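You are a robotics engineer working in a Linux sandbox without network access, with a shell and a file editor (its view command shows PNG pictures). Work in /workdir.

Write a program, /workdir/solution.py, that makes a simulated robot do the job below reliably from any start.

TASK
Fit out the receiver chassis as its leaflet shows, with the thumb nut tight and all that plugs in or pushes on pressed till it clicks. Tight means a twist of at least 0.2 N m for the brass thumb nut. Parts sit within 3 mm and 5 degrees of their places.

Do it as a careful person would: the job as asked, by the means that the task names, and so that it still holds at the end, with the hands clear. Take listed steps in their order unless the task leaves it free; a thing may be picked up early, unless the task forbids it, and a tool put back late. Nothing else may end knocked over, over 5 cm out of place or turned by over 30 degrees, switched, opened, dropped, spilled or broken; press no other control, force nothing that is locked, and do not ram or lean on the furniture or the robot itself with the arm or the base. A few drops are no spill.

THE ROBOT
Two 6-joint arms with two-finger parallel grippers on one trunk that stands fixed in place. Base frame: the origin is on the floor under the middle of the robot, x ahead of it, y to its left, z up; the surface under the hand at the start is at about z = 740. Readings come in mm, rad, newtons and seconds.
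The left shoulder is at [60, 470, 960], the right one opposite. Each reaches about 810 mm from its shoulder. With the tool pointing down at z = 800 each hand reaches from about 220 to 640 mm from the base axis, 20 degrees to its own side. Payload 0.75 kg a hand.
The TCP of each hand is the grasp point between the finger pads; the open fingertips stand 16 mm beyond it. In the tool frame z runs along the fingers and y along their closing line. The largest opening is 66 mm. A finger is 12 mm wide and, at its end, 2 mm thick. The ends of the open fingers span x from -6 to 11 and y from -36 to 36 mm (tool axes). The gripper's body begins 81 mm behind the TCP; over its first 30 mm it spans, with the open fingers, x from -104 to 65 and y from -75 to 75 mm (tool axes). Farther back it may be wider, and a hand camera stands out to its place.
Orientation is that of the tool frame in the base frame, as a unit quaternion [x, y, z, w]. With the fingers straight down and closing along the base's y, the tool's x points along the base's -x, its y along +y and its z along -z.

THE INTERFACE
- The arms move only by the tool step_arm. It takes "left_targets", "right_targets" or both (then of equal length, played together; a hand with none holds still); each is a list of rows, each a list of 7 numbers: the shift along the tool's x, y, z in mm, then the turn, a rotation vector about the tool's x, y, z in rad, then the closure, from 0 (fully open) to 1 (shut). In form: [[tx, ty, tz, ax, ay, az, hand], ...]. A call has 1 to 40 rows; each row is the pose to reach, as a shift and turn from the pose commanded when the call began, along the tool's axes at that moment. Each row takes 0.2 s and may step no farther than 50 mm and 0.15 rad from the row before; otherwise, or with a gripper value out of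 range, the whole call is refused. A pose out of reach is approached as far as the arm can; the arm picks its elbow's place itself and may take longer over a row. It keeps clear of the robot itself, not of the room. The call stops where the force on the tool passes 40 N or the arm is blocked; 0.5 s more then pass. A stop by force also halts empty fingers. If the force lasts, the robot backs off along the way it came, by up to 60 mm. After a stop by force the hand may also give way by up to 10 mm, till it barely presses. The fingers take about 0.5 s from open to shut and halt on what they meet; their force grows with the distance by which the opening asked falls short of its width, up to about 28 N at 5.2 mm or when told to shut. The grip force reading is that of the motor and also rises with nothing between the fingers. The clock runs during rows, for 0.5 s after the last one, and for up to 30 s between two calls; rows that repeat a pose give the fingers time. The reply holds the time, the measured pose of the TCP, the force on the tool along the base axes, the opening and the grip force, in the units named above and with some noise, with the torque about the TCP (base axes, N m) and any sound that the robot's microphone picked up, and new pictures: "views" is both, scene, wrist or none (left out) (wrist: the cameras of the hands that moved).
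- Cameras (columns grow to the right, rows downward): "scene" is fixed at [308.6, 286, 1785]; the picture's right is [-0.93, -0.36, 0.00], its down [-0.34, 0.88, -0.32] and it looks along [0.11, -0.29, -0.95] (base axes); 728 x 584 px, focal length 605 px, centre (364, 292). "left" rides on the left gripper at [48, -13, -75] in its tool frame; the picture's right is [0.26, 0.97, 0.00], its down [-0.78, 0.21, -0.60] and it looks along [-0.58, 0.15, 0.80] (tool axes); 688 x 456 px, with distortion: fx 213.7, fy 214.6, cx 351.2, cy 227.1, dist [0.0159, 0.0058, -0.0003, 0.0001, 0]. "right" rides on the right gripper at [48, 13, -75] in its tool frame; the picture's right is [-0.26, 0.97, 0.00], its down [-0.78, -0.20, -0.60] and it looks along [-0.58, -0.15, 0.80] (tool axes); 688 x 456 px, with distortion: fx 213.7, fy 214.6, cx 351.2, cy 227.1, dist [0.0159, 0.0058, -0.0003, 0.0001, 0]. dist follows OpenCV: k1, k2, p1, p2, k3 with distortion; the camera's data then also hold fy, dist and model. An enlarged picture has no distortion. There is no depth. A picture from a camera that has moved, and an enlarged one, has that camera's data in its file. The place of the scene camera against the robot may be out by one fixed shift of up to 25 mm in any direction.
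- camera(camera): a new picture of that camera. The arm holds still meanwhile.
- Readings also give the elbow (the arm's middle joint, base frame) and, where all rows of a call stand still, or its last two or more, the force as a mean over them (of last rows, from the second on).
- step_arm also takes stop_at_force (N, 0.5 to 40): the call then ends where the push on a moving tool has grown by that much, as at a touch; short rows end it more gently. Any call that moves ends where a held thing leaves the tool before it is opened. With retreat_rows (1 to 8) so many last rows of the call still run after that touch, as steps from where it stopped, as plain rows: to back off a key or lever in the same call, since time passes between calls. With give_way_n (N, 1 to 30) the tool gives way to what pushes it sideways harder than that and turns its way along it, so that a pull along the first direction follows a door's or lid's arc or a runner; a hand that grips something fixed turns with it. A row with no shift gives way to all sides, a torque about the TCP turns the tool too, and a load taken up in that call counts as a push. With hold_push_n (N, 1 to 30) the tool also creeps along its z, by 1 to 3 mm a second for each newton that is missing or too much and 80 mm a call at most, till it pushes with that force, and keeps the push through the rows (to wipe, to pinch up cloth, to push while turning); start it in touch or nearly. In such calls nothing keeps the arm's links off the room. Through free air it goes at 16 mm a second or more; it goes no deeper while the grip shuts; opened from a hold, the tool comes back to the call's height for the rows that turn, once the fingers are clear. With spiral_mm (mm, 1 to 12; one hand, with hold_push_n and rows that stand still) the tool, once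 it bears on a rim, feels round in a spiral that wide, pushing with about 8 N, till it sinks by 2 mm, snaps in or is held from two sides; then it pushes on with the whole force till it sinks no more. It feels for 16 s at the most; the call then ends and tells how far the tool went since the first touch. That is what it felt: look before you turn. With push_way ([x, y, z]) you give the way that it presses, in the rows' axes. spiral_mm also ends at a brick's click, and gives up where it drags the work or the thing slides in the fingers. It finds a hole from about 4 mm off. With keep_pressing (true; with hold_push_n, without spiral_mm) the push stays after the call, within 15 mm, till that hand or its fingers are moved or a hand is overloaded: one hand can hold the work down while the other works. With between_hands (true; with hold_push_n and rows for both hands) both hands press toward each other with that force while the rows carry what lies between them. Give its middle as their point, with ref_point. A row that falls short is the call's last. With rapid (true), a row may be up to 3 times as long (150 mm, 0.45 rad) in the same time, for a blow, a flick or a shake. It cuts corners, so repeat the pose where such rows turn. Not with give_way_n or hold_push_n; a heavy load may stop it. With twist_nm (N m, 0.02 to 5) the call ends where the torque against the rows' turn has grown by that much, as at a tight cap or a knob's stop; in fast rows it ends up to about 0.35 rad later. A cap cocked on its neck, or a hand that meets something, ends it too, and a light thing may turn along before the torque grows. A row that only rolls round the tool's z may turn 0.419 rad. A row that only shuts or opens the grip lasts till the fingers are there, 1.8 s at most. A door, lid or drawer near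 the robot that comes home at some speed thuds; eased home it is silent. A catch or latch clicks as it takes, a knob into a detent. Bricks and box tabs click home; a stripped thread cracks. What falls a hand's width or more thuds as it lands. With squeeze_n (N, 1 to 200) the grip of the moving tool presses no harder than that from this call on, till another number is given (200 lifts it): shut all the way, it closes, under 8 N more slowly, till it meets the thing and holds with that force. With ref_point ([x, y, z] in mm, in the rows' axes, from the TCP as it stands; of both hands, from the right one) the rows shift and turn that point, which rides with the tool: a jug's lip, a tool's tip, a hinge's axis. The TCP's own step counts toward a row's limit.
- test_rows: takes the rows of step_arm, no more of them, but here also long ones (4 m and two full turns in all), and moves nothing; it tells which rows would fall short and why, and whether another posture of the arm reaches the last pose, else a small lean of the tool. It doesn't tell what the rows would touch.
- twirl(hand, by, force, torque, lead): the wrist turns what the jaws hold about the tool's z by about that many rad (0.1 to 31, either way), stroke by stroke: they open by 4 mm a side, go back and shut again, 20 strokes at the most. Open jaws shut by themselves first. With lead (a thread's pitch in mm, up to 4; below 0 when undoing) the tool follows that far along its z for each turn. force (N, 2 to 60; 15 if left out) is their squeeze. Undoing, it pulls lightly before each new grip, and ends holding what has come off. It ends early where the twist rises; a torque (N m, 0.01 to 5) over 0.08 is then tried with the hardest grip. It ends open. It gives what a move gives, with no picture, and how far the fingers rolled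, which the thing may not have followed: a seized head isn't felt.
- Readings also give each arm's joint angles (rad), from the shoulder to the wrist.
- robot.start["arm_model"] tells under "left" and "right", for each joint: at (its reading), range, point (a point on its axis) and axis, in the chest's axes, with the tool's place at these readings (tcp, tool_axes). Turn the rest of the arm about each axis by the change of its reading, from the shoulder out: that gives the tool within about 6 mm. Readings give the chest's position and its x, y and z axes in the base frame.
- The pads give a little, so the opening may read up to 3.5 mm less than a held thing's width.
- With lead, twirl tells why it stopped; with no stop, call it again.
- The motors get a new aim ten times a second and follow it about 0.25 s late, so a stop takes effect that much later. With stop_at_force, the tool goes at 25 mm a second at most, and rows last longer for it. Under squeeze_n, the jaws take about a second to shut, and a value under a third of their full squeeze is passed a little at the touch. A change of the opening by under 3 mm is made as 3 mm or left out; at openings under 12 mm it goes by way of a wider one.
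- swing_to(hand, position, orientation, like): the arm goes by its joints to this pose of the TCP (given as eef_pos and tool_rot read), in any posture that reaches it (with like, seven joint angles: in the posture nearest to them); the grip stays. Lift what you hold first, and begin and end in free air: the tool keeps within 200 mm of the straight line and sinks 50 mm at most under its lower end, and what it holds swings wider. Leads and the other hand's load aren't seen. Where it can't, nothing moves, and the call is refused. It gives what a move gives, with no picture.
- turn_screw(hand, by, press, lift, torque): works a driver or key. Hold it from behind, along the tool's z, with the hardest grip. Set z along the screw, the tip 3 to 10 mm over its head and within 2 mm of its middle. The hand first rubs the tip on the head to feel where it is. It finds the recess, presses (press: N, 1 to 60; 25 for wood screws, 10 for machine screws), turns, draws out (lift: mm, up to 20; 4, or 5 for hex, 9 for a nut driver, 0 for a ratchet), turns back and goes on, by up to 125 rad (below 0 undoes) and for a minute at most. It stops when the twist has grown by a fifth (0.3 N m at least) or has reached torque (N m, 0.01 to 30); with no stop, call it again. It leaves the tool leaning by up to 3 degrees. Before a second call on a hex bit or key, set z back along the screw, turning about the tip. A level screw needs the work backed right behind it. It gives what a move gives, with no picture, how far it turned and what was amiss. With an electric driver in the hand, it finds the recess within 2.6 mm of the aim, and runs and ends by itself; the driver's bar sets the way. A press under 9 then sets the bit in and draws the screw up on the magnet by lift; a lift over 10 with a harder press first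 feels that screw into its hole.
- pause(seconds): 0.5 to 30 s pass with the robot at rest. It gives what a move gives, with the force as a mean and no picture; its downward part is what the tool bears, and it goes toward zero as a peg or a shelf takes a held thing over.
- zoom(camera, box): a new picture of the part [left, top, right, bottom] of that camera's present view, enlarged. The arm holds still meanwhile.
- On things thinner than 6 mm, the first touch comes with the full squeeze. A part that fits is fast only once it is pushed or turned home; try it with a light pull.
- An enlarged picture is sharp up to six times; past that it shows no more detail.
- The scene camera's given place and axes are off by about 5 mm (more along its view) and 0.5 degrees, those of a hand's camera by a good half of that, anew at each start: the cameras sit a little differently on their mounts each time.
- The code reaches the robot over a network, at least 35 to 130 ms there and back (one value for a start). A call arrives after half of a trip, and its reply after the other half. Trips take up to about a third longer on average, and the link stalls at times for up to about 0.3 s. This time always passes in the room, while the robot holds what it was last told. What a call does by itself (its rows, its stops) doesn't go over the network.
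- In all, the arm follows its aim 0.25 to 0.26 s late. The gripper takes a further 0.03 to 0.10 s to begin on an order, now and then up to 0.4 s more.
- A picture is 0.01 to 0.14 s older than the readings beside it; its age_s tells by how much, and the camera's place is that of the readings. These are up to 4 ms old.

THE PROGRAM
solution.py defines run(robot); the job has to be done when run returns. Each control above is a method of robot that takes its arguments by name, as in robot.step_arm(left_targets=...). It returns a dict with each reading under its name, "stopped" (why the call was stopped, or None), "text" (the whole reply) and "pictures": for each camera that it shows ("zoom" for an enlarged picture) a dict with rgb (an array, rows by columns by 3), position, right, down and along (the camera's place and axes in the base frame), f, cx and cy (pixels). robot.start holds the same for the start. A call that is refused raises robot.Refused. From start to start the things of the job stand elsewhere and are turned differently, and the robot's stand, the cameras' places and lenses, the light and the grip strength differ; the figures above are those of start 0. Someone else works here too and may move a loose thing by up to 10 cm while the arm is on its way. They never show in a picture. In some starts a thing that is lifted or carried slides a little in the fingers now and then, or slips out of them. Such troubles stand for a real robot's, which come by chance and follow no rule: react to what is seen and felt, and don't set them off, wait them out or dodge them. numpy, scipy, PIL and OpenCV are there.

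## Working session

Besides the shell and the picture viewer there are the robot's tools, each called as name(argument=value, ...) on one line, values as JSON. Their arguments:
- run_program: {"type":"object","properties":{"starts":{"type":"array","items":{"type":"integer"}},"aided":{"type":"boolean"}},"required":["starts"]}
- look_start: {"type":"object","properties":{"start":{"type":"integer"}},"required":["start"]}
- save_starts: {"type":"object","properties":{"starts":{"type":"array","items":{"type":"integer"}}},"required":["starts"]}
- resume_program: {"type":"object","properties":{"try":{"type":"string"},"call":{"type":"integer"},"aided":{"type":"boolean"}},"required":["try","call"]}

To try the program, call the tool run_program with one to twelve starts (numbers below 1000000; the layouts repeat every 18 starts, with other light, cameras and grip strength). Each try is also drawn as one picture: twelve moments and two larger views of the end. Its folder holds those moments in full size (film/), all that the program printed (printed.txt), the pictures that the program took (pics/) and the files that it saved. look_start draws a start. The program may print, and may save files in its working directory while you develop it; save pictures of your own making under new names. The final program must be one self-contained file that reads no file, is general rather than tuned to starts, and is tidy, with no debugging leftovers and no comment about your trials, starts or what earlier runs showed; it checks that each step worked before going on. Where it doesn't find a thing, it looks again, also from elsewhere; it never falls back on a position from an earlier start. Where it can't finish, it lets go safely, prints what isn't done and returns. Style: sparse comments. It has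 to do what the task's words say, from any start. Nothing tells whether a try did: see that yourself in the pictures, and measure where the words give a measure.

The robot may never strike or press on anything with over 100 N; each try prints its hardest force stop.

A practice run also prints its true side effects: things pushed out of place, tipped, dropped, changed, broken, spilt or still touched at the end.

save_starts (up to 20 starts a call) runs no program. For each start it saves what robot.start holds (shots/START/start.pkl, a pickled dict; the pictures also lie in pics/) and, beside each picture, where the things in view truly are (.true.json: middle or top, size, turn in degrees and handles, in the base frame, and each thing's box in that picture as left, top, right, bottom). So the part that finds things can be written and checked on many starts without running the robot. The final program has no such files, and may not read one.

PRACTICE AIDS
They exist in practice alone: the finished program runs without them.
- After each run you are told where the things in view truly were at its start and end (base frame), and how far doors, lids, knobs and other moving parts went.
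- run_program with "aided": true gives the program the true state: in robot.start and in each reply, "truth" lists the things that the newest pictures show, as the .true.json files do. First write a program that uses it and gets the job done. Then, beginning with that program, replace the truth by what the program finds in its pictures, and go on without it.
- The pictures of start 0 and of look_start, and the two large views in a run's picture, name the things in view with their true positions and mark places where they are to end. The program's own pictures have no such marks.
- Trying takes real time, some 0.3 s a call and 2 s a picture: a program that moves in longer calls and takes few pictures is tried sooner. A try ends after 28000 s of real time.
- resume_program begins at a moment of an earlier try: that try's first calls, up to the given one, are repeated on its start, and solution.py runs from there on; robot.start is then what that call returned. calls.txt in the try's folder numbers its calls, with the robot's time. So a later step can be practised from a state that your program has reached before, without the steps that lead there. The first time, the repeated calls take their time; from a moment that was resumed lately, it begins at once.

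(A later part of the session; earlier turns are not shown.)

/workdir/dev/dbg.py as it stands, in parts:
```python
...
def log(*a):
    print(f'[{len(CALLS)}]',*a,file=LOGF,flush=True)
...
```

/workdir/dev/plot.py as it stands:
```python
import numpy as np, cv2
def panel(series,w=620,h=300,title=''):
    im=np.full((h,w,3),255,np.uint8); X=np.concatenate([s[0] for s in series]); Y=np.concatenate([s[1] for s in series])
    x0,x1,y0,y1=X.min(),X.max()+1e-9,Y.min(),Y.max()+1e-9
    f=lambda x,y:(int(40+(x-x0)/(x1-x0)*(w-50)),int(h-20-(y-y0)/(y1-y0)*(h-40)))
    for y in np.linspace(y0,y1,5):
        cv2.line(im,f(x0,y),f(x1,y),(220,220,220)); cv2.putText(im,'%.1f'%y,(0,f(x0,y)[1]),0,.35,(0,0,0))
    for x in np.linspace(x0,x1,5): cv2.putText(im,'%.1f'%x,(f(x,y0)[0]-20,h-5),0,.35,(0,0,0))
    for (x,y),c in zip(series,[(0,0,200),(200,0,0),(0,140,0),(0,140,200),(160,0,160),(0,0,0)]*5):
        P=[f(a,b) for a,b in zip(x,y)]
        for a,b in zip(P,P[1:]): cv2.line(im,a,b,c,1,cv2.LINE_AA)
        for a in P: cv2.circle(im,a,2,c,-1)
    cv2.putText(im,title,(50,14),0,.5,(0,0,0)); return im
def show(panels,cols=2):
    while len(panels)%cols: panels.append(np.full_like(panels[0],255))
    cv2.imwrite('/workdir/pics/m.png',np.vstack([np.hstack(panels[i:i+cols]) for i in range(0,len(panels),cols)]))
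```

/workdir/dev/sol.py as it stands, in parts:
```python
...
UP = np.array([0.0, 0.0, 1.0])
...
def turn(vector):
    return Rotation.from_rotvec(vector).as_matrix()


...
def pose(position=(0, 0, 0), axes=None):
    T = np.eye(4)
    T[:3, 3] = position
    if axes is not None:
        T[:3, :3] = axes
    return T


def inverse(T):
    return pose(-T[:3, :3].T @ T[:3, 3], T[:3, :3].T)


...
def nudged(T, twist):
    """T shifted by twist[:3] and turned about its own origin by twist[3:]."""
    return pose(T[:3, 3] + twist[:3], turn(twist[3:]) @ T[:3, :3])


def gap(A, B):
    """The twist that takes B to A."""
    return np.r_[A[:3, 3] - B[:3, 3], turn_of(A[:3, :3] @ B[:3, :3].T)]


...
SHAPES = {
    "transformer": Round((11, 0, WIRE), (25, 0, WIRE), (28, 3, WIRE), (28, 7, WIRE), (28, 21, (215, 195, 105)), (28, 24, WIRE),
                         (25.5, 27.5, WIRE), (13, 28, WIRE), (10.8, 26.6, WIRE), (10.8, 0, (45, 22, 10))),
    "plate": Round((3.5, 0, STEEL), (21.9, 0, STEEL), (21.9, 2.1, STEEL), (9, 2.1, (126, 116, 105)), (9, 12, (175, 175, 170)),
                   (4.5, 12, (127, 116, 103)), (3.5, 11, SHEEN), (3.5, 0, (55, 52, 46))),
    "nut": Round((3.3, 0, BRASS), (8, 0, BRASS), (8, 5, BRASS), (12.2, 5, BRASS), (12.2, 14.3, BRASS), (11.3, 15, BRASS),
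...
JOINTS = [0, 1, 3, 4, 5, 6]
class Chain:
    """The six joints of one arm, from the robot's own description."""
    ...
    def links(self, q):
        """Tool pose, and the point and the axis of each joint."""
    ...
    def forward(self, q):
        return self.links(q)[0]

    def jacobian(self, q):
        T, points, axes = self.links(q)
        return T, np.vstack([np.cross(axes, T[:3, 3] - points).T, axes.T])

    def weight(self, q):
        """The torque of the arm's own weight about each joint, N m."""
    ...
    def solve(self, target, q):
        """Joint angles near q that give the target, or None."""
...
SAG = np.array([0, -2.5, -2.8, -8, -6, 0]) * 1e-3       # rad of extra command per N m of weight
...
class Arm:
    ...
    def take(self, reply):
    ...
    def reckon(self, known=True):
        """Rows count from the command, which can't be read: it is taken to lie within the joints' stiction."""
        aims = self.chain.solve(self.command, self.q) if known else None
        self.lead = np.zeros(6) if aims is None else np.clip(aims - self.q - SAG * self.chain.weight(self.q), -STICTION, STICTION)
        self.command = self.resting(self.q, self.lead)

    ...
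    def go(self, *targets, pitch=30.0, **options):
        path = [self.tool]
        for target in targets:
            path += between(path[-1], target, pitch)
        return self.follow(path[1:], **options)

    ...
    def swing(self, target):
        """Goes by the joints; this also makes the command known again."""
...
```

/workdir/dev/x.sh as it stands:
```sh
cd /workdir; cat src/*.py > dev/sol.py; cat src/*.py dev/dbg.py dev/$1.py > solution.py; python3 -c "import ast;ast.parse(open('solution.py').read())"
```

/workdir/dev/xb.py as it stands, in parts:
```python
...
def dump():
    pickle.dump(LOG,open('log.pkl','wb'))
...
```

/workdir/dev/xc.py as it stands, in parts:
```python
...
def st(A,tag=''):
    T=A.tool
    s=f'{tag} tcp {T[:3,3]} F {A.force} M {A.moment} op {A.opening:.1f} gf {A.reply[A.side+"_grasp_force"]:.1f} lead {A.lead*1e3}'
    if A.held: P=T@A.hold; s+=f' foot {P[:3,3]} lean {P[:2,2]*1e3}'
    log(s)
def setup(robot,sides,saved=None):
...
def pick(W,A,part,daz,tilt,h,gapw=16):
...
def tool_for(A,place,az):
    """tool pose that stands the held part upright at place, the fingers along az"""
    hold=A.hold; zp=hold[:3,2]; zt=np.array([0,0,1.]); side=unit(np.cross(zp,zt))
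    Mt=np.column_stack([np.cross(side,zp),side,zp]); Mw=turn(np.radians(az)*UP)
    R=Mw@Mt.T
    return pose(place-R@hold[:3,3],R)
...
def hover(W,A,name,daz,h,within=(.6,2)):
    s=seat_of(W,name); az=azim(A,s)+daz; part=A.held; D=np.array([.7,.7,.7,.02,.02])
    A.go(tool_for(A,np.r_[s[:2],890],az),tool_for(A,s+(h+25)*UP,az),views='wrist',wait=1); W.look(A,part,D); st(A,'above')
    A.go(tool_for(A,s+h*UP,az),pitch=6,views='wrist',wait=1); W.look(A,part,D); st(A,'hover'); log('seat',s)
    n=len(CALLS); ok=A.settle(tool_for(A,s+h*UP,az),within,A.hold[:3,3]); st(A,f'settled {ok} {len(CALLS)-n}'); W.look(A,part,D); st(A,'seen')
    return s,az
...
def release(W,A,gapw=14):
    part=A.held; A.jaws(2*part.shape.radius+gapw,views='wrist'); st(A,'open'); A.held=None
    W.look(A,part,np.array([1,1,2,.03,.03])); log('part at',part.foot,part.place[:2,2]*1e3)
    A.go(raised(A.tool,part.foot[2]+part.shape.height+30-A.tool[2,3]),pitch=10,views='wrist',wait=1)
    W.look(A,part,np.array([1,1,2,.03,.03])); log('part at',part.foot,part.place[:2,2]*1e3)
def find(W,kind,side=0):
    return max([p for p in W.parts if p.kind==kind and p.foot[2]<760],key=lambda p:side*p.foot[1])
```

View /workdir/pics/m.png

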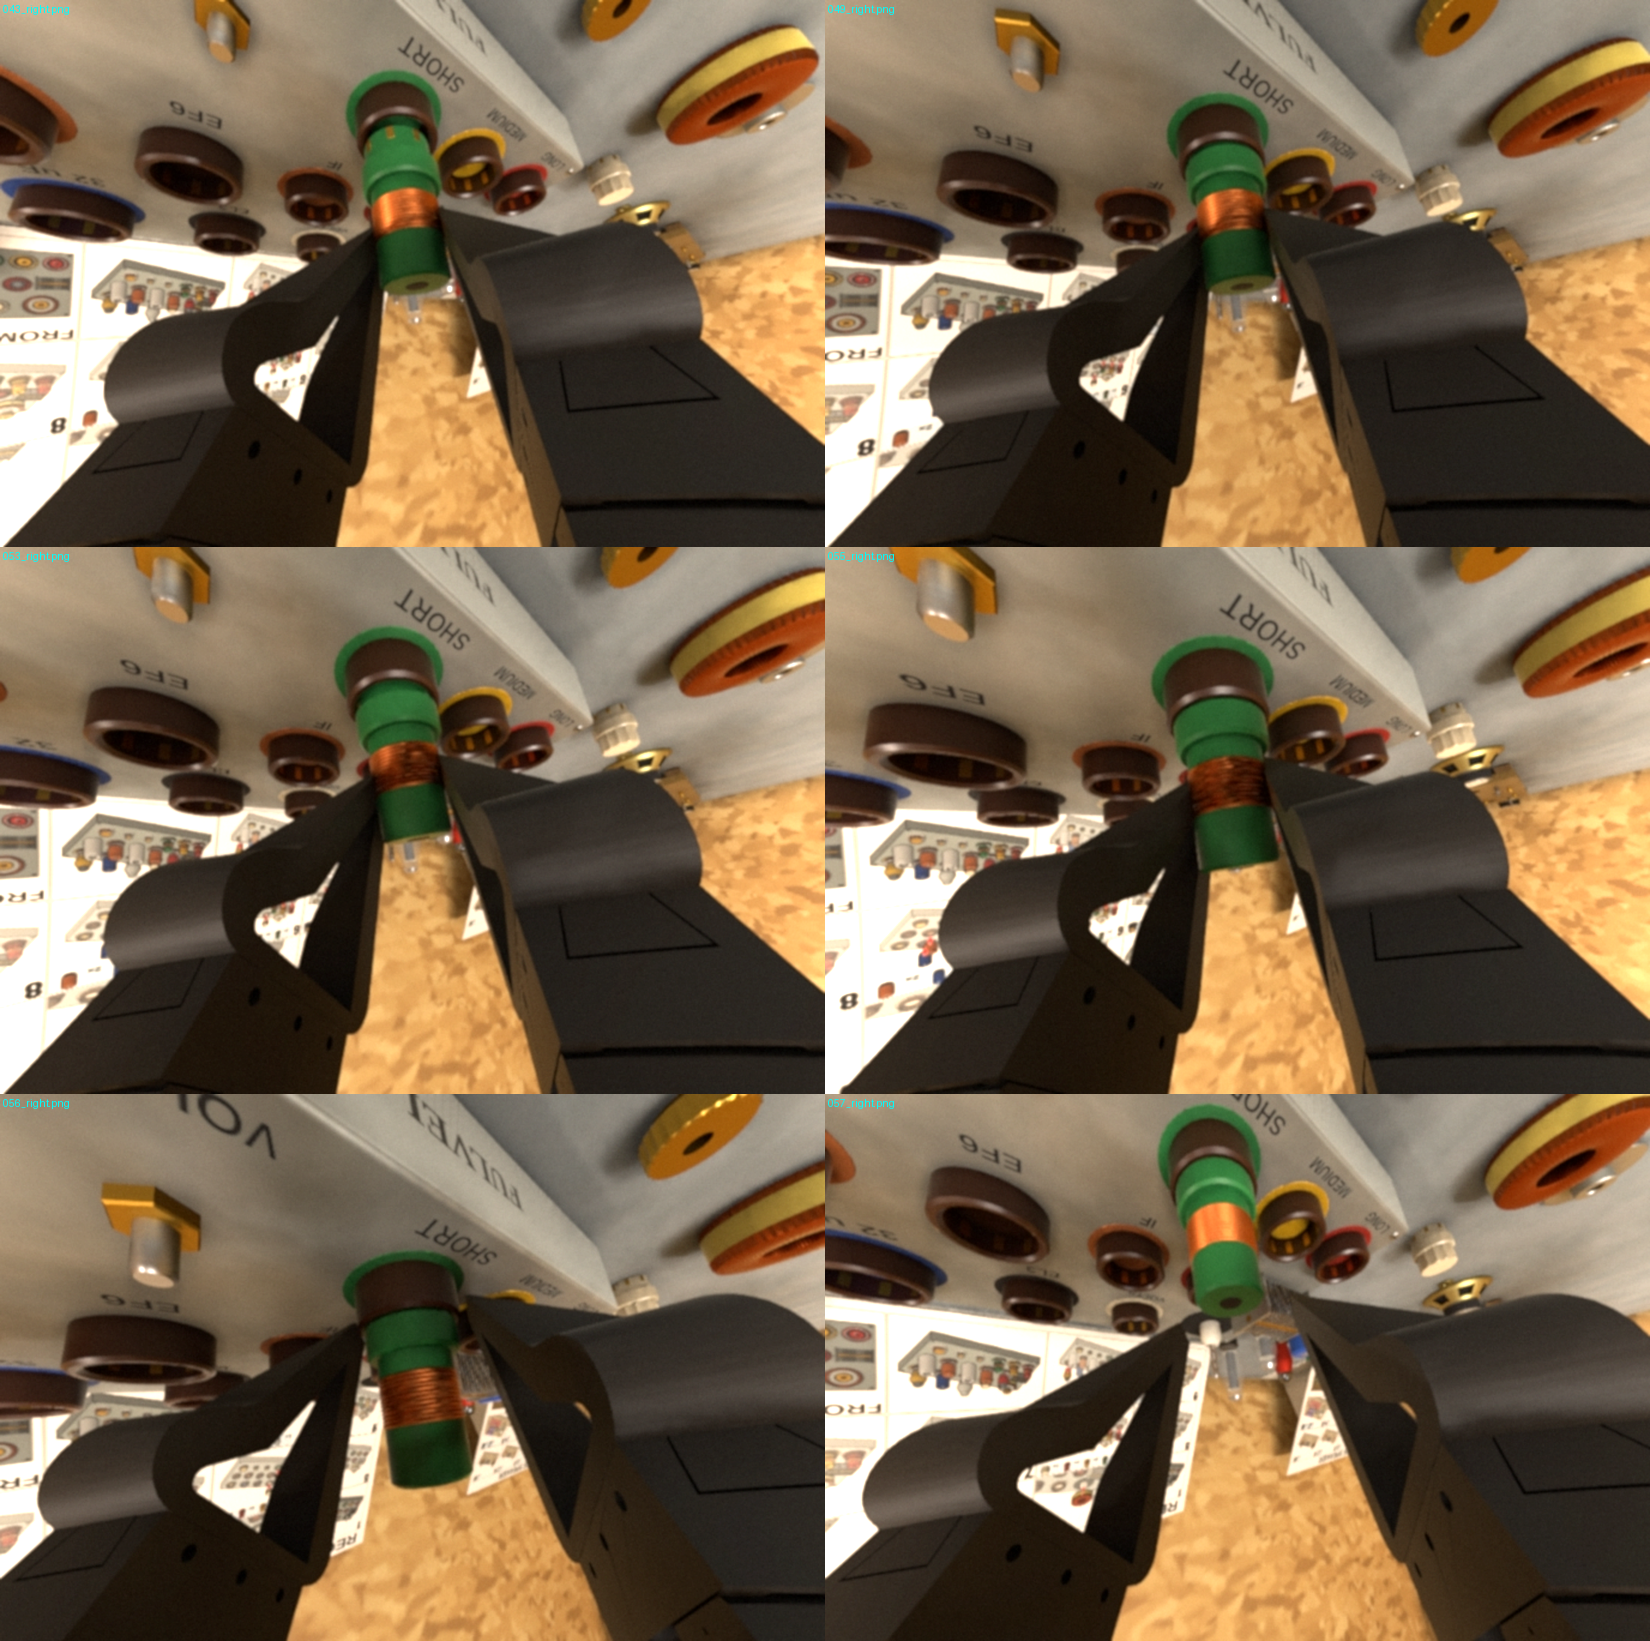

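```bash
cd /workdir; python3 - <<'E'
import sys; sys.path.insert(0,'dev')
from plot import *; import pickle
from sol import *
np.set_printoptions(precision=2,suppress=True,linewidth=200)
s=pickle.load(open('shots/0/start.pkl','rb')); C=Chain(s,'right')
o=pickle.load(open('runs/014_start0/steps.pkl','rb')); n=len(o)//2; P=[]
tau=[];lead=[]
for qc,q,q2,T,F,M in o:
    J=C.jacobian(q)[1].copy(); J[:3]/=1000
    tau.append(-J.T@np.r_[F,M]); lead.append((qc-q2-SAG*C.weight(q))*1e3)
tau=np.array(tau);lead=np.array(lead)
print(C.weight(o[0][1]),C.weight(o[-1][1]))
for j in range(6):
    P.append(panel([(lead[:n,j],tau[:n,j]),(lead[n:,j],tau[n:,j])],800,330,f'joint {j}'))
    print(j,[np.polyfit(tau[a:b,j],lead[a:b,j],1) for a,b in((0,n),(n,2*n))])
show(P)
E
```

```text
[ 0.    9.58  4.39 -0.    0.59  0.  ] [ 0.    6.91  3.59 -0.01  0.15  0.  ]
0 [array([ 6.39, -0.88]), array([5.98, 0.21])]
1 [array([10.96,  4.17]), array([11.57,  1.97])]
2 [array([3.37, 0.06]), array([5.8 , 1.75])]
3 [array([21.47,  1.74]), array([10.56,  0.59])]
4 [array([7.82, 0.17]), array([11.56, -0.06])]
5 [array([26.16, -1.13]), array([49.82, -0.09])]
```

View /workdir/pics/m.png

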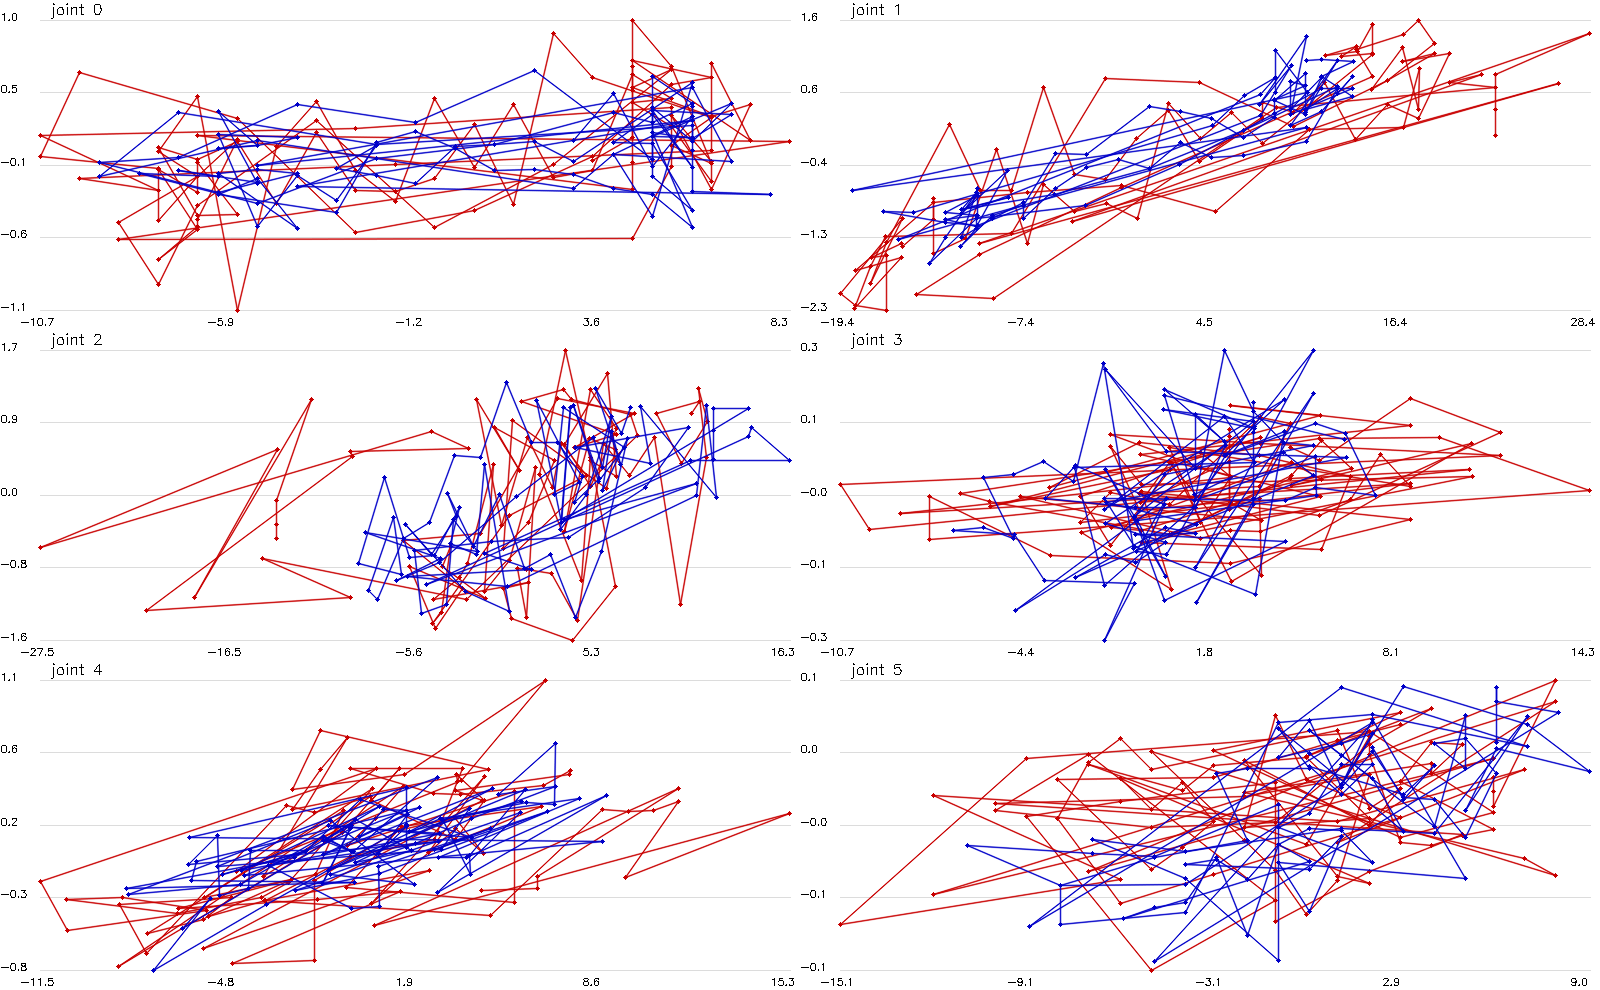

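```bash
cd /workdir; cat >> dev/dbg.py <<'E'
import types
def _mod():
    m=types.ModuleType(__name__); m.__dict__.update(globals()); sys.modules[__name__]=m
def checkpoint(state):
    _mod(); names={id(v):k for k,v in SHAPES.items()}
    class P(pickle.Pickler):
        def persistent_id(s,o):
            if isinstance(o,Spy): return 'robot'
            if isinstance(o,Round) and id(o) in names: return names[id(o)]
            if isinstance(o,dict) and 'pictures' in o and 'text' in o: return 'reply'
    with open(f'cp_{len(CALLS)}.pkl','wb') as f: P(f).dump(state)
    log('checkpoint')
def restore(robot,run,call):
    _mod()
    class U(pickle.Unpickler):
        def persistent_load(s,k): return robot if k=='robot' else robot.start if k=='reply' else SHAPES[k]
    CALLS.extend([('none',{},{})]*call)
    return U(open(f'/workdir/runs/{run}/cp_{call}.pkl','rb')).load()
E
cat > dev/e8.py <<'E'
exec(open('/workdir/dev/xc.py').read())
GIVE=np.array([23,4,4.4,90,27,90])*1e-3
def shove(A,q0,F,state,out,M=(0,0,0),rows=3):
    J=A.chain.jacobian(q0)[1].copy(); J[:3]/=1000
    aims=q0+SAG*A.chain.weight(q0)+GIVE*(J.T@np.r_[F,M]); T=A.chain.forward(aims)
    path=[nudged(state['c'],gap(T,state['c'])*k/rows) for k in range(1,rows+1)]+[T]*3
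    steps=[gap(inverse(state['c'])@r,np.eye(4)) for r in path]
    A.take(A.robot.step_arm(**{A.side+'_targets':[[*map(float,s),float(A.closure)] for s in steps]})); state['c']=T
    J=A.chain.jacobian(A.q)[1].copy(); J[:3]/=1000
    out.append((aims-A.q-SAG*A.chain.weight(A.q),-J.T@np.r_[A.force,A.moment],A.q.copy())); st(A,f'shove {F} {M}')
def main(robot):
    arms,W=setup(robot,['right']); A=arms['right']; checkpoint((arms,W))
    pick(W,A,find(W,"green coil"),-25,35,46)
    s,az=hover(W,A,'short',-20,18); checkpoint((arms,W,s,az))
    A.go(tool_for(A,s+3*UP,az),pitch=3,wait=2); st(A,'down'); A.swing(A.tool); st(A,'swung')
    q0=A.q.copy(); state=dict(c=A.command); out=[]
    for f in (4,8,12,16,20,10): shove(A,q0,np.array([0,0,-f]),state,out)
    for F in ((6,0),(-6,0),(0,6),(0,-6),(6,6),(-6,-6),(6,-6),(-6,6),(0,0)): shove(A,q0,np.array([*F,-6]),state,out)
    shove(A,q0,np.zeros(3),state,out); A.reckon(False)
    pickle.dump(out,open('shove.pkl','wb'))
    release(W,A)
E
sh dev/x.sh e8
```

```text
(no output)
```

run_program(starts=[0])

```text
start 0: the program crashed; ended at 91 s after 53 calls; force stops 0; side effects: rx coil green is still touched; picture: runs/017_start0/film.png
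truly, at the start (base frame, mm): ring transformer middle [380.0, 247.0, 754.0], turned -77.0 degrees; clamping plate middle [361.0, 328.0, 746.0], turned -119.0 degrees; brass thumb nut middle [405.0, 131.0, 747.0], turned -73.0 degrees; small black knob middle [395.0, -87.0, 749.0], turned -129.0 degrees; small black knob middle [368.0, -219.0, 749.0], turned -116.0 degrees; brown tuning knob middle [398.0, -280.0, 749.0], turned -107.0 degrees; cream voltage plug middle [450.0, 277.0, 758.0], turned -56.0 degrees; red coil middle [518.0, -191.0, 769.0], turned -52.0 degrees; yellow coil middle [577.0, -276.0, 769.0], turned -33.0 degrees; green coil middle [496.0, -270.0, 769.0], turned 38.0 degrees; copper coil can middle [577.0, -201.0, 775.0], turned 66.0 degrees; copper coil can middle [587.0, 350.0, 775.0], turned 85.0 degrees; big blue capacitor middle [577.0, 241.0, 778.0], turned 127.0 degrees; short clear tube middle [642.0, 248.0, 778.0], turned 168.0 degrees; short clear tube middle [644.0, -218.0, 778.0], turned -155.0 degrees; silver screening can middle [704.0, -206.0, 781.0], turned -94.0 degrees
truly, at the end (base frame, mm): ring transformer middle [380.0, 247.0, 754.0], turned -77.0 degrees; clamping plate middle [361.0, 328.0, 746.0], turned -119.0 degrees; brass thumb nut middle [405.0, 131.0, 747.0], turned -73.0 degrees; small black knob middle [395.0, -87.0, 749.0], turned -129.0 degrees; small black knob middle [368.0, -219.0, 749.0], turned -116.0 degrees; brown tuning knob middle [398.0, -280.0, 749.0], turned -107.0 degrees; cream voltage plug middle [450.0, 277.0, 758.0], turned -56.0 degrees; red coil middle [518.0, -191.0, 769.0], turned -52.0 degrees; yellow coil middle [577.0, -276.0, 769.0], turned -33.0 degrees; green coil middle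 [487.0, 45.0, 819.0], turned 60.0 degrees; copper coil can middle [577.0, -201.0, 775.0], turned 66.0 degrees; copper coil can middle [587.0, 350.0, 775.0], turned 85.0 degrees; big blue capacitor middle [577.0, 241.0, 778.0], turned 127.0 degrees; short clear tube middle [642.0, 248.0, 778.0], turned 168.0 degrees; short clear tube middle [644.0, -218.0, 778.0], turned -155.0 degrees; silver screening can middle [704.0, -206.0, 781.0], turned -94.0 degrees
Traceback (most recent call last):
  File "solution.py", line 1030, in run
    try: main(Spy(robot))
         ~~~~^^^^^^^^^^^^
  File "solution.py", line 1068, in main
    for F in ((6,0),(-6,0),(0,6),(0,-6),(6,6),(-6,-6),(6,-6),(-6,6),(0,0)): shove(A,q0,np.array([*F,-6]),state,out)
                                                                            ~~~~~^^^^^^^^^^^^^^^^^^^^^^^^^^^^^^^^^^
  File "solution.py", line 1058, in shove
    A.take(A.robot.step_arm(**{A.side+'_targets':[[*map(float,s),float(A.closure)] for s in steps]})); state['c']=T
           ~~~~~~~~~~~~~~~~^^^^^^^^^^^^^^^^^^^^^^^^^^^^^^^^^^^^^^^^^^^^^^^^^^^^^^^^^^^^^^^^^^^^^^^^^
  File "solution.py", line 1006, in call
    try: r=f(**kw)
           ~^^^^^^
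Refused: row 1 steps farther than a row can; nothing moved
```

```bash
cd /workdir; cat runs/017_start0/log.txt | sed 's/ lead \[[^]]*\]//' | cut -c1-220 | tail -n +19;  python3 - <<'E'
import pickle,numpy as np
np.set_printoptions(precision=2,suppress=True,linewidth=200)
o=pickle.load(open('runs/017_start0/shove.pkl','rb')); l=np.array([a[0] for a in o])*1e3;t=np.array([a[1] for a in o])
for j in range(6):
    p=np.polyfit(l[:,j],t[:,j],1); print(j,'mrad/Nm %.1f'%(1/p[0]),'off',p[1].round(2),'res',np.std(t[:,j]-np.polyval(p,l[:,j])).round(3),'range',np.ptp(t[:,j]).round(2))
E
```

```text
[28] look right ov 0.60 n 511 d [ 0.06  0.2  -0.03] [ 4.91 -3.01  1.17] sd [0.64 0.65 0.75] | green coil sup 0.62/134 held d [ 0.05 -0.01 -0.04] [-3.58  0.87  0.16]
[29] look right ov 0.62 n 981 d [ 0.68 -0.75 -0.48] [ 5.5  -1.   -0.93] sd [0.19 0.2  0.25] | green coil sup 0.52/135 held d [-0.11 -0.28  0.  ] [-3.97  3.09  0.  ]
[29] above tcp [487.69  51.47 878.29] F [1.2 2.3 1.3] M [-0.07  0.08  0.01] op 22.4 gf 28.0 foot [489.03  51.75 831.55] lean [-3.75 -4.36]
[30] look right ov 0.59 n 929 d [ 0.01  0.09 -0.07] [1.2  0.38 0.36] sd [0.14 0.18 0.23] | green coil sup 0.54/135 held d [-0.3  -0.19  0.17] [-2.89 -0.26 -0.01]
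[30] hover tcp [487.53  50.77 848.62] F [1.1 0.8 1.5] M [-0.08  0.01 -0.01] op 22.4 gf 28.0 foot [488.57  50.89 802.04] lean [-3.92 -2.28]
[30] seat [489.5  50.5 784. ]
[36] settled False 6 tcp [489.04  52.07 852.91] F [ 3.8  7.2 -1.9] M [-0.03  0.05 -0.04] op 22.4 gf 27.7 foot [490.27  52.61 806.34] lean [ -8.03 -11.22]
[37] look right ov 0.59 n 965 d [0.17 0.13 0.28] [-1.14 -0.4  -0.33] sd [0.14 0.17 0.21] | green coil sup 0.52/135 held d [-0.05  0.07 -0.03] [1.88 3.42 0.05]
[37] seen tcp [489.21  52.21 853.19] F [ 3.8  7.2 -1.9] M [-0.03  0.05 -0.04] op 22.4 gf 27.7 foot [490.4   52.76 806.58] lean [ -5.01 -11.96]
[37] checkpoint
[38] down tcp [487.89  49.79 837.39] F [-1.6 -2.6  1. ] M [0.   0.   0.07] op 22.4 gf 27.9 foot [488.9   49.95 790.78] lean [-0.88 -3.44]
[39] swung tcp [487.85  49.64 838.17] F [-2.  -3.7 -0.9] M [ 0.07 -0.06 -0.02] op 22.4 gf 27.4 foot [488.73  49.75 791.55] lean [ 1.75 -2.74]
[40] shove [ 0  0 -4] (0, 0, 0) tcp [487.89  49.46 837.19] F [0.7 0.3 1. ] M [ 0.08 -0.07  0.01] op 22.4 gf 27.7 foot [488.33  50.01 790.57] lean [ 11.19 -12.15]
[41] shove [ 0  0 -8] (0, 0, 0) tcp [486.81  48.57 836.32] F [ 0.  -2.6  3.6] M [ 0.09 -0.17  0.15] op 22.4 gf 27.9 foot [486.62  49.05 789.7 ] lean [ 24.73 -10.77]
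[42] shove [  0   0 -12] (0, 0, 0) tcp [487.35  48.11 836.33] F [5.  3.9 8.8] M [-0.05 -0.04  0.03] op 22.4 gf 27.9 foot [486.71  49.05 789.72] lean [ 34.23 -20.93]
[43] shove [  0   0 -16] (0, 0, 0) tcp [487.65  47.59 836.06] F [ 7.4  7.2 13. ] M [-0.12 -0.06  0.04] op 22.4 gf 28.3 foot [486.38  48.9  789.47] lean [ 47.72 -28.91]
[44] shove [  0   0 -20] (0, 0, 0) tcp [488.07  47.15 836.1 ] F [ 8.3  7.7 15.5] M [ 0.11 -0.15  0.09] op 22.4 gf 28.4 foot [486.2   48.9  789.55] lean [ 60.77 -38.32]
[45] shove [  0   0 -10] (0, 0, 0) tcp [487.35  48.02 835.86] F [3.2 3.9 6.5] M [-0.07  0.1  -0.04] op 22.4 gf 28.6 foot [486.56  49.08 789.25] lean [ 37.44 -23.44]
[46] shove [ 6  0 -6] (0, 0, 0) tcp [488.07  49.04 835.72] F [-8.8  2.   0.8] M [0.39 0.37 0.01] op 22.4 gf 28.0 foot [488.69  49.36 789.1 ] lean [ 7.41 -7.16]
[47] shove [-6  0 -6] (0, 0, 0) tcp [486.69  48.4  834.32] F [10.4 -3.7  3.5] M [-0.18 -0.38  0.1 ] op 22.4 gf 27.8 foot [485.84  49.53 787.71] lean [ 38.96 -24.93]
[48] shove [ 0  6 -6] (0, 0, 0) tcp [486.62  49.07 834.33] F [ 1.7 -7.7  4.9] M [-0.41  0.09 -0.15] op 22.4 gf 27.8 foot [485.88  50.27 787.72] lean [ 36.61 -26.11]
[49] shove [ 0 -6 -6] (0, 0, 0) tcp [486.38  47.47 834.96] F [-3.4  5.1  2.1] M [0.58 0.11 0.08] op 22.4 gf 28.1 foot [486.29  47.54 788.34] lean [22.62 -2.11]
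[50] shove [ 6  6 -6] (0, 0, 0) tcp [490.05  50.2  835.9 ] F [-3.8 -3.7  2.3] M [-0.13  0.2  -0.07] op 22.4 gf 27.9 foot [490.78  50.98 789.28] lean [  5.08 -17.  ]
[51] shove [-6 -6 -6] (0, 0, 0) tcp [486.12  47.21 834.4 ] F [12.9 11.9  3.1] M [ 0.21 -0.26  0.14] op 22.4 gf 28.0 foot [485.44  47.84 787.78] lean [ 35.23 -14.12]
[52] shove [ 6 -6 -6] (0, 0, 0) tcp [497.84  36.99 834.38] F [-10.6   7.    3.3] M [0.33 0.31 0.05] op 22.8 gf 28.0 foot [499.4   35.65 787.81] lean [-12.95  28.1 ]
[52] REFUSED step_arm row 1 steps farther than a row can; nothing movedTraceback (most recent call last):
  File "<stdin>", line 3, in <module>
FileNotFoundError: [Errno 2] No such file or directory: 'runs/017_start0/shove.pkl'
```

```bash
cd /workdir; cat > dev/stiff.py <<'E'
import sys; sys.path.insert(0,'/workdir/dev')
from sol import *
import pickle
np.set_printoptions(precision=2,suppress=True,linewidth=200)
run,side,a=sys.argv[1:4]
s=pickle.load(open(f'/workdir/shots/0/start.pkl','rb')); C=Chain(s,side)
CALLS,L=pickle.load(open(f'/workdir/runs/{run}/log.pkl','rb'))
cmd=None; l=[];t=[]
for i,(name,kw,r) in enumerate(CALLS):
    if name=='swing_to' and kw['hand']==side: cmd=pose(kw['position'],Rotation.from_quat(kw['orientation']).as_matrix())
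    elif name=='step_arm' and side+'_targets' in kw and cmd is not None:
        row=np.array(kw[side+'_targets'][-1]); cmd=cmd@pose(row[:3],turn(row[3:6]))
    if i+1<int(a): continue
    q=np.array(r[side+'_joint angles'])[JOINTS]; qc=C.solve(cmd,q); J=C.jacobian(q)[1].copy(); J[:3]/=1000
    l.append((qc-q-SAG*C.weight(q))*1e3); t.append(-J.T@np.r_[r[side+'_ft_force'],r[side+'_moment']]); print(i+1,l[-1],t[-1])
l=np.array(l);t=np.array(t)
for j in range(6):
    p=np.polyfit(l[:,j],t[:,j],1); print(j,'mrad/Nm %.1f'%(1/p[0]),'off',p[1].round(2),'res',np.std(t[:,j]-np.polyval(p,l[:,j])).round(3),'range',np.ptp(t[:,j]).round(2))
E
python3 dev/stiff.py 017_start0 right 39; ls runs/017_start0/film
```

```text
39 [-0.44  0.17  4.41 -2.78 -7.92 -3.21] [ 0.5  -1.01 -1.29 -0.07 -0.73 -0.04]
40 [ 3.14 11.88  1.68  8.17 10.9  -0.51] [ 0.24  0.86  0.66  0.13  0.27 -0.01]
41 [ 3.14 20.87 12.21 17.68  7.7  -5.79] [0.93 2.32 1.05 0.47 0.07 0.12]
42 [ 7.14 33.85 18.77 21.11 19.57  0.94] [1.   6.63 4.93 0.87 1.67 0.06]
43 [10.14 44.84 28.34 22.52 27.42  4.69] [0.89 9.91 7.54 1.19 2.7  0.11]
44 [16.14 55.79 34.95 26.92 37.25  5.47] [ 1.08 11.95  9.    1.31  3.34  0.06]
45 [ 7.14 26.37 17.49  8.87 12.65 -3.93] [ 0.11  4.87  3.68  0.43  1.28 -0.03]
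46 [-71.31  13.53   0.06 -30.18   8.52  -7.65] [-5.52  0.28 -0.34 -1.51  0.29 -0.31]
47 [82.61 18.24  6.81 40.01 19.09  5.29] [6.96 2.75 2.1  1.95 0.17 0.28]
48 [ 64.77  14.23  -2.01  10.41 -12.12   6.52] [ 4.25  2.23  0.17  0.95 -1.24  0.06]
49 [-55.48  18.38  13.13 -13.66  23.59  -5.78] [-4.    2.13  1.84 -0.9   1.41 -0.27]
50 [-10.7    8.5    1.98 -10.14 -10.3    1.53] [-0.4   0.71 -0.57 -0.21 -0.78 -0.04]
51 [20.98 21.27 10.91 24.92 38.94 -3.82] [1.76 4.51 5.78 1.09 3.21 0.08]
52 [-116.91   17.54   -2.85  -15.09   19.21  -17.84] [-8.55  2.3   1.36 -1.71  1.32 -0.22]
0 mrad/Nm 13.3 off 0.16 res 0.386 range 15.51
1 mrad/Nm 4.0 off -1.84 res 0.638 range 12.96
2 mrad/Nm 4.1 off 0.0 res 1.417 range 10.29
3 mrad/Nm 19.2 off -0.12 res 0.314 range 3.66
4 mrad/Nm 11.6 off -0.27 res 0.455 range 4.57
5 mrad/Nm 58.9 off 0.02 res 0.115 range 0.59
00_0s.png
01_6s.png
02_11s.png
03_27s.png
04_42s.png
05_48s.png
06_59s.png
07_65s.png
08_75s.png
09_80s.png
10_91s.png
11_91s.png
```

View /workdir/runs/017_start0/film.png

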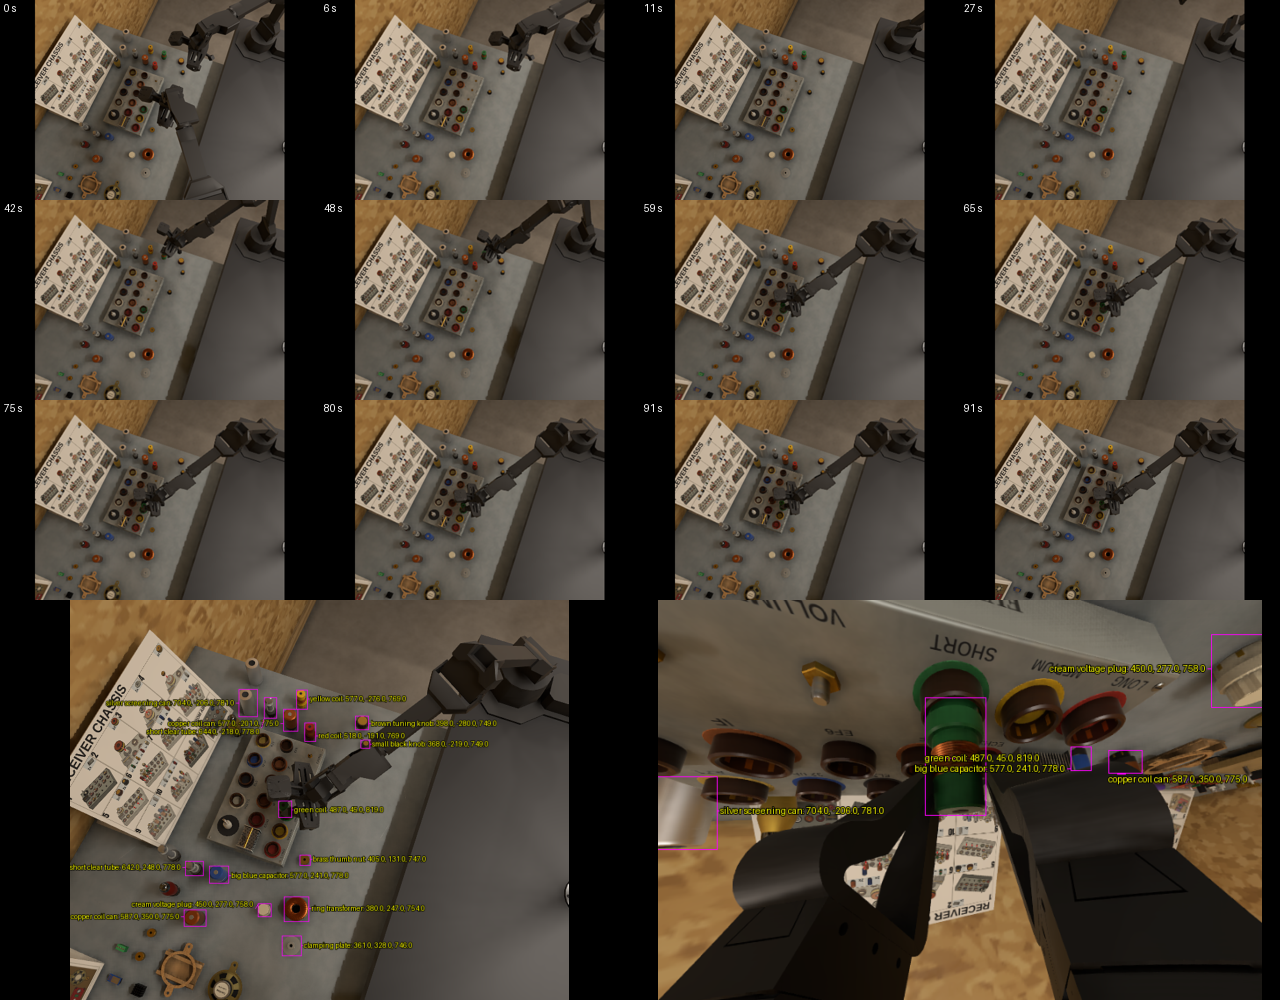

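```bash
cd /workdir
python3 - <<'E'
import sys; sys.path.insert(0,'dev')
from sol import *
import pickle
np.set_printoptions(precision=3,suppress=True,linewidth=200)
for n in (0,8):
  s=pickle.load(open(f'shots/{n}/start.pkl','rb'))
  for side in('left','right'):
    C=Chain(s,side); T,p,a=C.links(np.zeros(6)); print(side,T[:3].tolist().__repr__()[:0],T[:3,3],'\n',T[:3,:3].ravel(),'\n',p.ravel(),'\n',a.ravel(),'\n',C.range.ravel())
E
```

```text
left  [ 119.278  470.028 1759.839] 
 [ 1.     0.001 -0.001 -0.001  1.    -0.     0.001  0.     1.   ] 
 [  59.8    470.1    912.      59.8    470.1    960.1    119.402  470.123 1260.083  119.445  470.067 1460.108  119.367  470.068 1560.079  119.388  470.044 1664.912] 
 [ 0.  0. -1. -0.  1.  0. -0.  1.  0. -0.  0. -1. -0.  1.  0. -0.  0. -1.] 
 [-3.054  3.054 -1.815  1.222  0.035  3.107 -3.054  3.054 -1.833  2.199 -3.054  3.054]
right  [ 119.441 -469.823 1759.686] 
 [ 1.    -0.001 -0.001  0.001  1.    -0.     0.001  0.     1.   ] 
 [  59.8   -469.9    912.1     59.8   -469.9    960.1    119.422 -469.894 1260.092  119.436 -469.901 1460.025  119.489 -469.873 1560.034  119.56  -469.894 1664.764] 
 [ 0.  0.  1. -0.  1.  0. -0.  1.  0.  0. -0.  1.  0.  1.  0.  0.  0.  1.] 
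 [-3.054  3.054 -1.815  1.222  0.035  3.107 -3.054  3.054 -1.833  2.199 -3.054  3.054]
left  [ 119.26   470.008 1759.685] 
 [ 1.     0.    -0.001 -0.     1.    -0.     0.001  0.     1.   ] 
 [  59.812  470.024  911.9     59.812  470.024  960.     119.404  470.077 1259.987  119.343  470.018 1459.927  119.316  470.03  1559.925  119.292  470.087 1664.657] 
 [ 0.     0.    -1.    -0.     1.     0.    -0.     1.     0.     0.     0.    -1.    -0.001  1.     0.     0.     0.    -1.   ] 
 [-3.054  3.054 -1.815  1.222  0.035  3.107 -3.054  3.054 -1.833  2.199 -3.054  3.054]
right  [ 119.63  -469.987 1759.727] 
 [ 1.    -0.001 -0.001  0.001  1.    -0.     0.001  0.     1.   ] 
 [  60.188 -469.976  912.      60.188 -469.976  960.     119.745 -469.998 1260.028  119.738 -469.993 1460.035  119.733 -469.961 1559.999  119.697 -469.933 1664.813] 
 [ 0.     0.     1.    -0.     1.     0.    -0.     1.     0.    -0.     0.     1.    -0.001  1.     0.    -0.    -0.     1.   ] 
 [-3.054  3.054 -1.815  1.222  0.035  3.107 -3.054  3.054 -1.833  2.199 -3.054  3.054]
```

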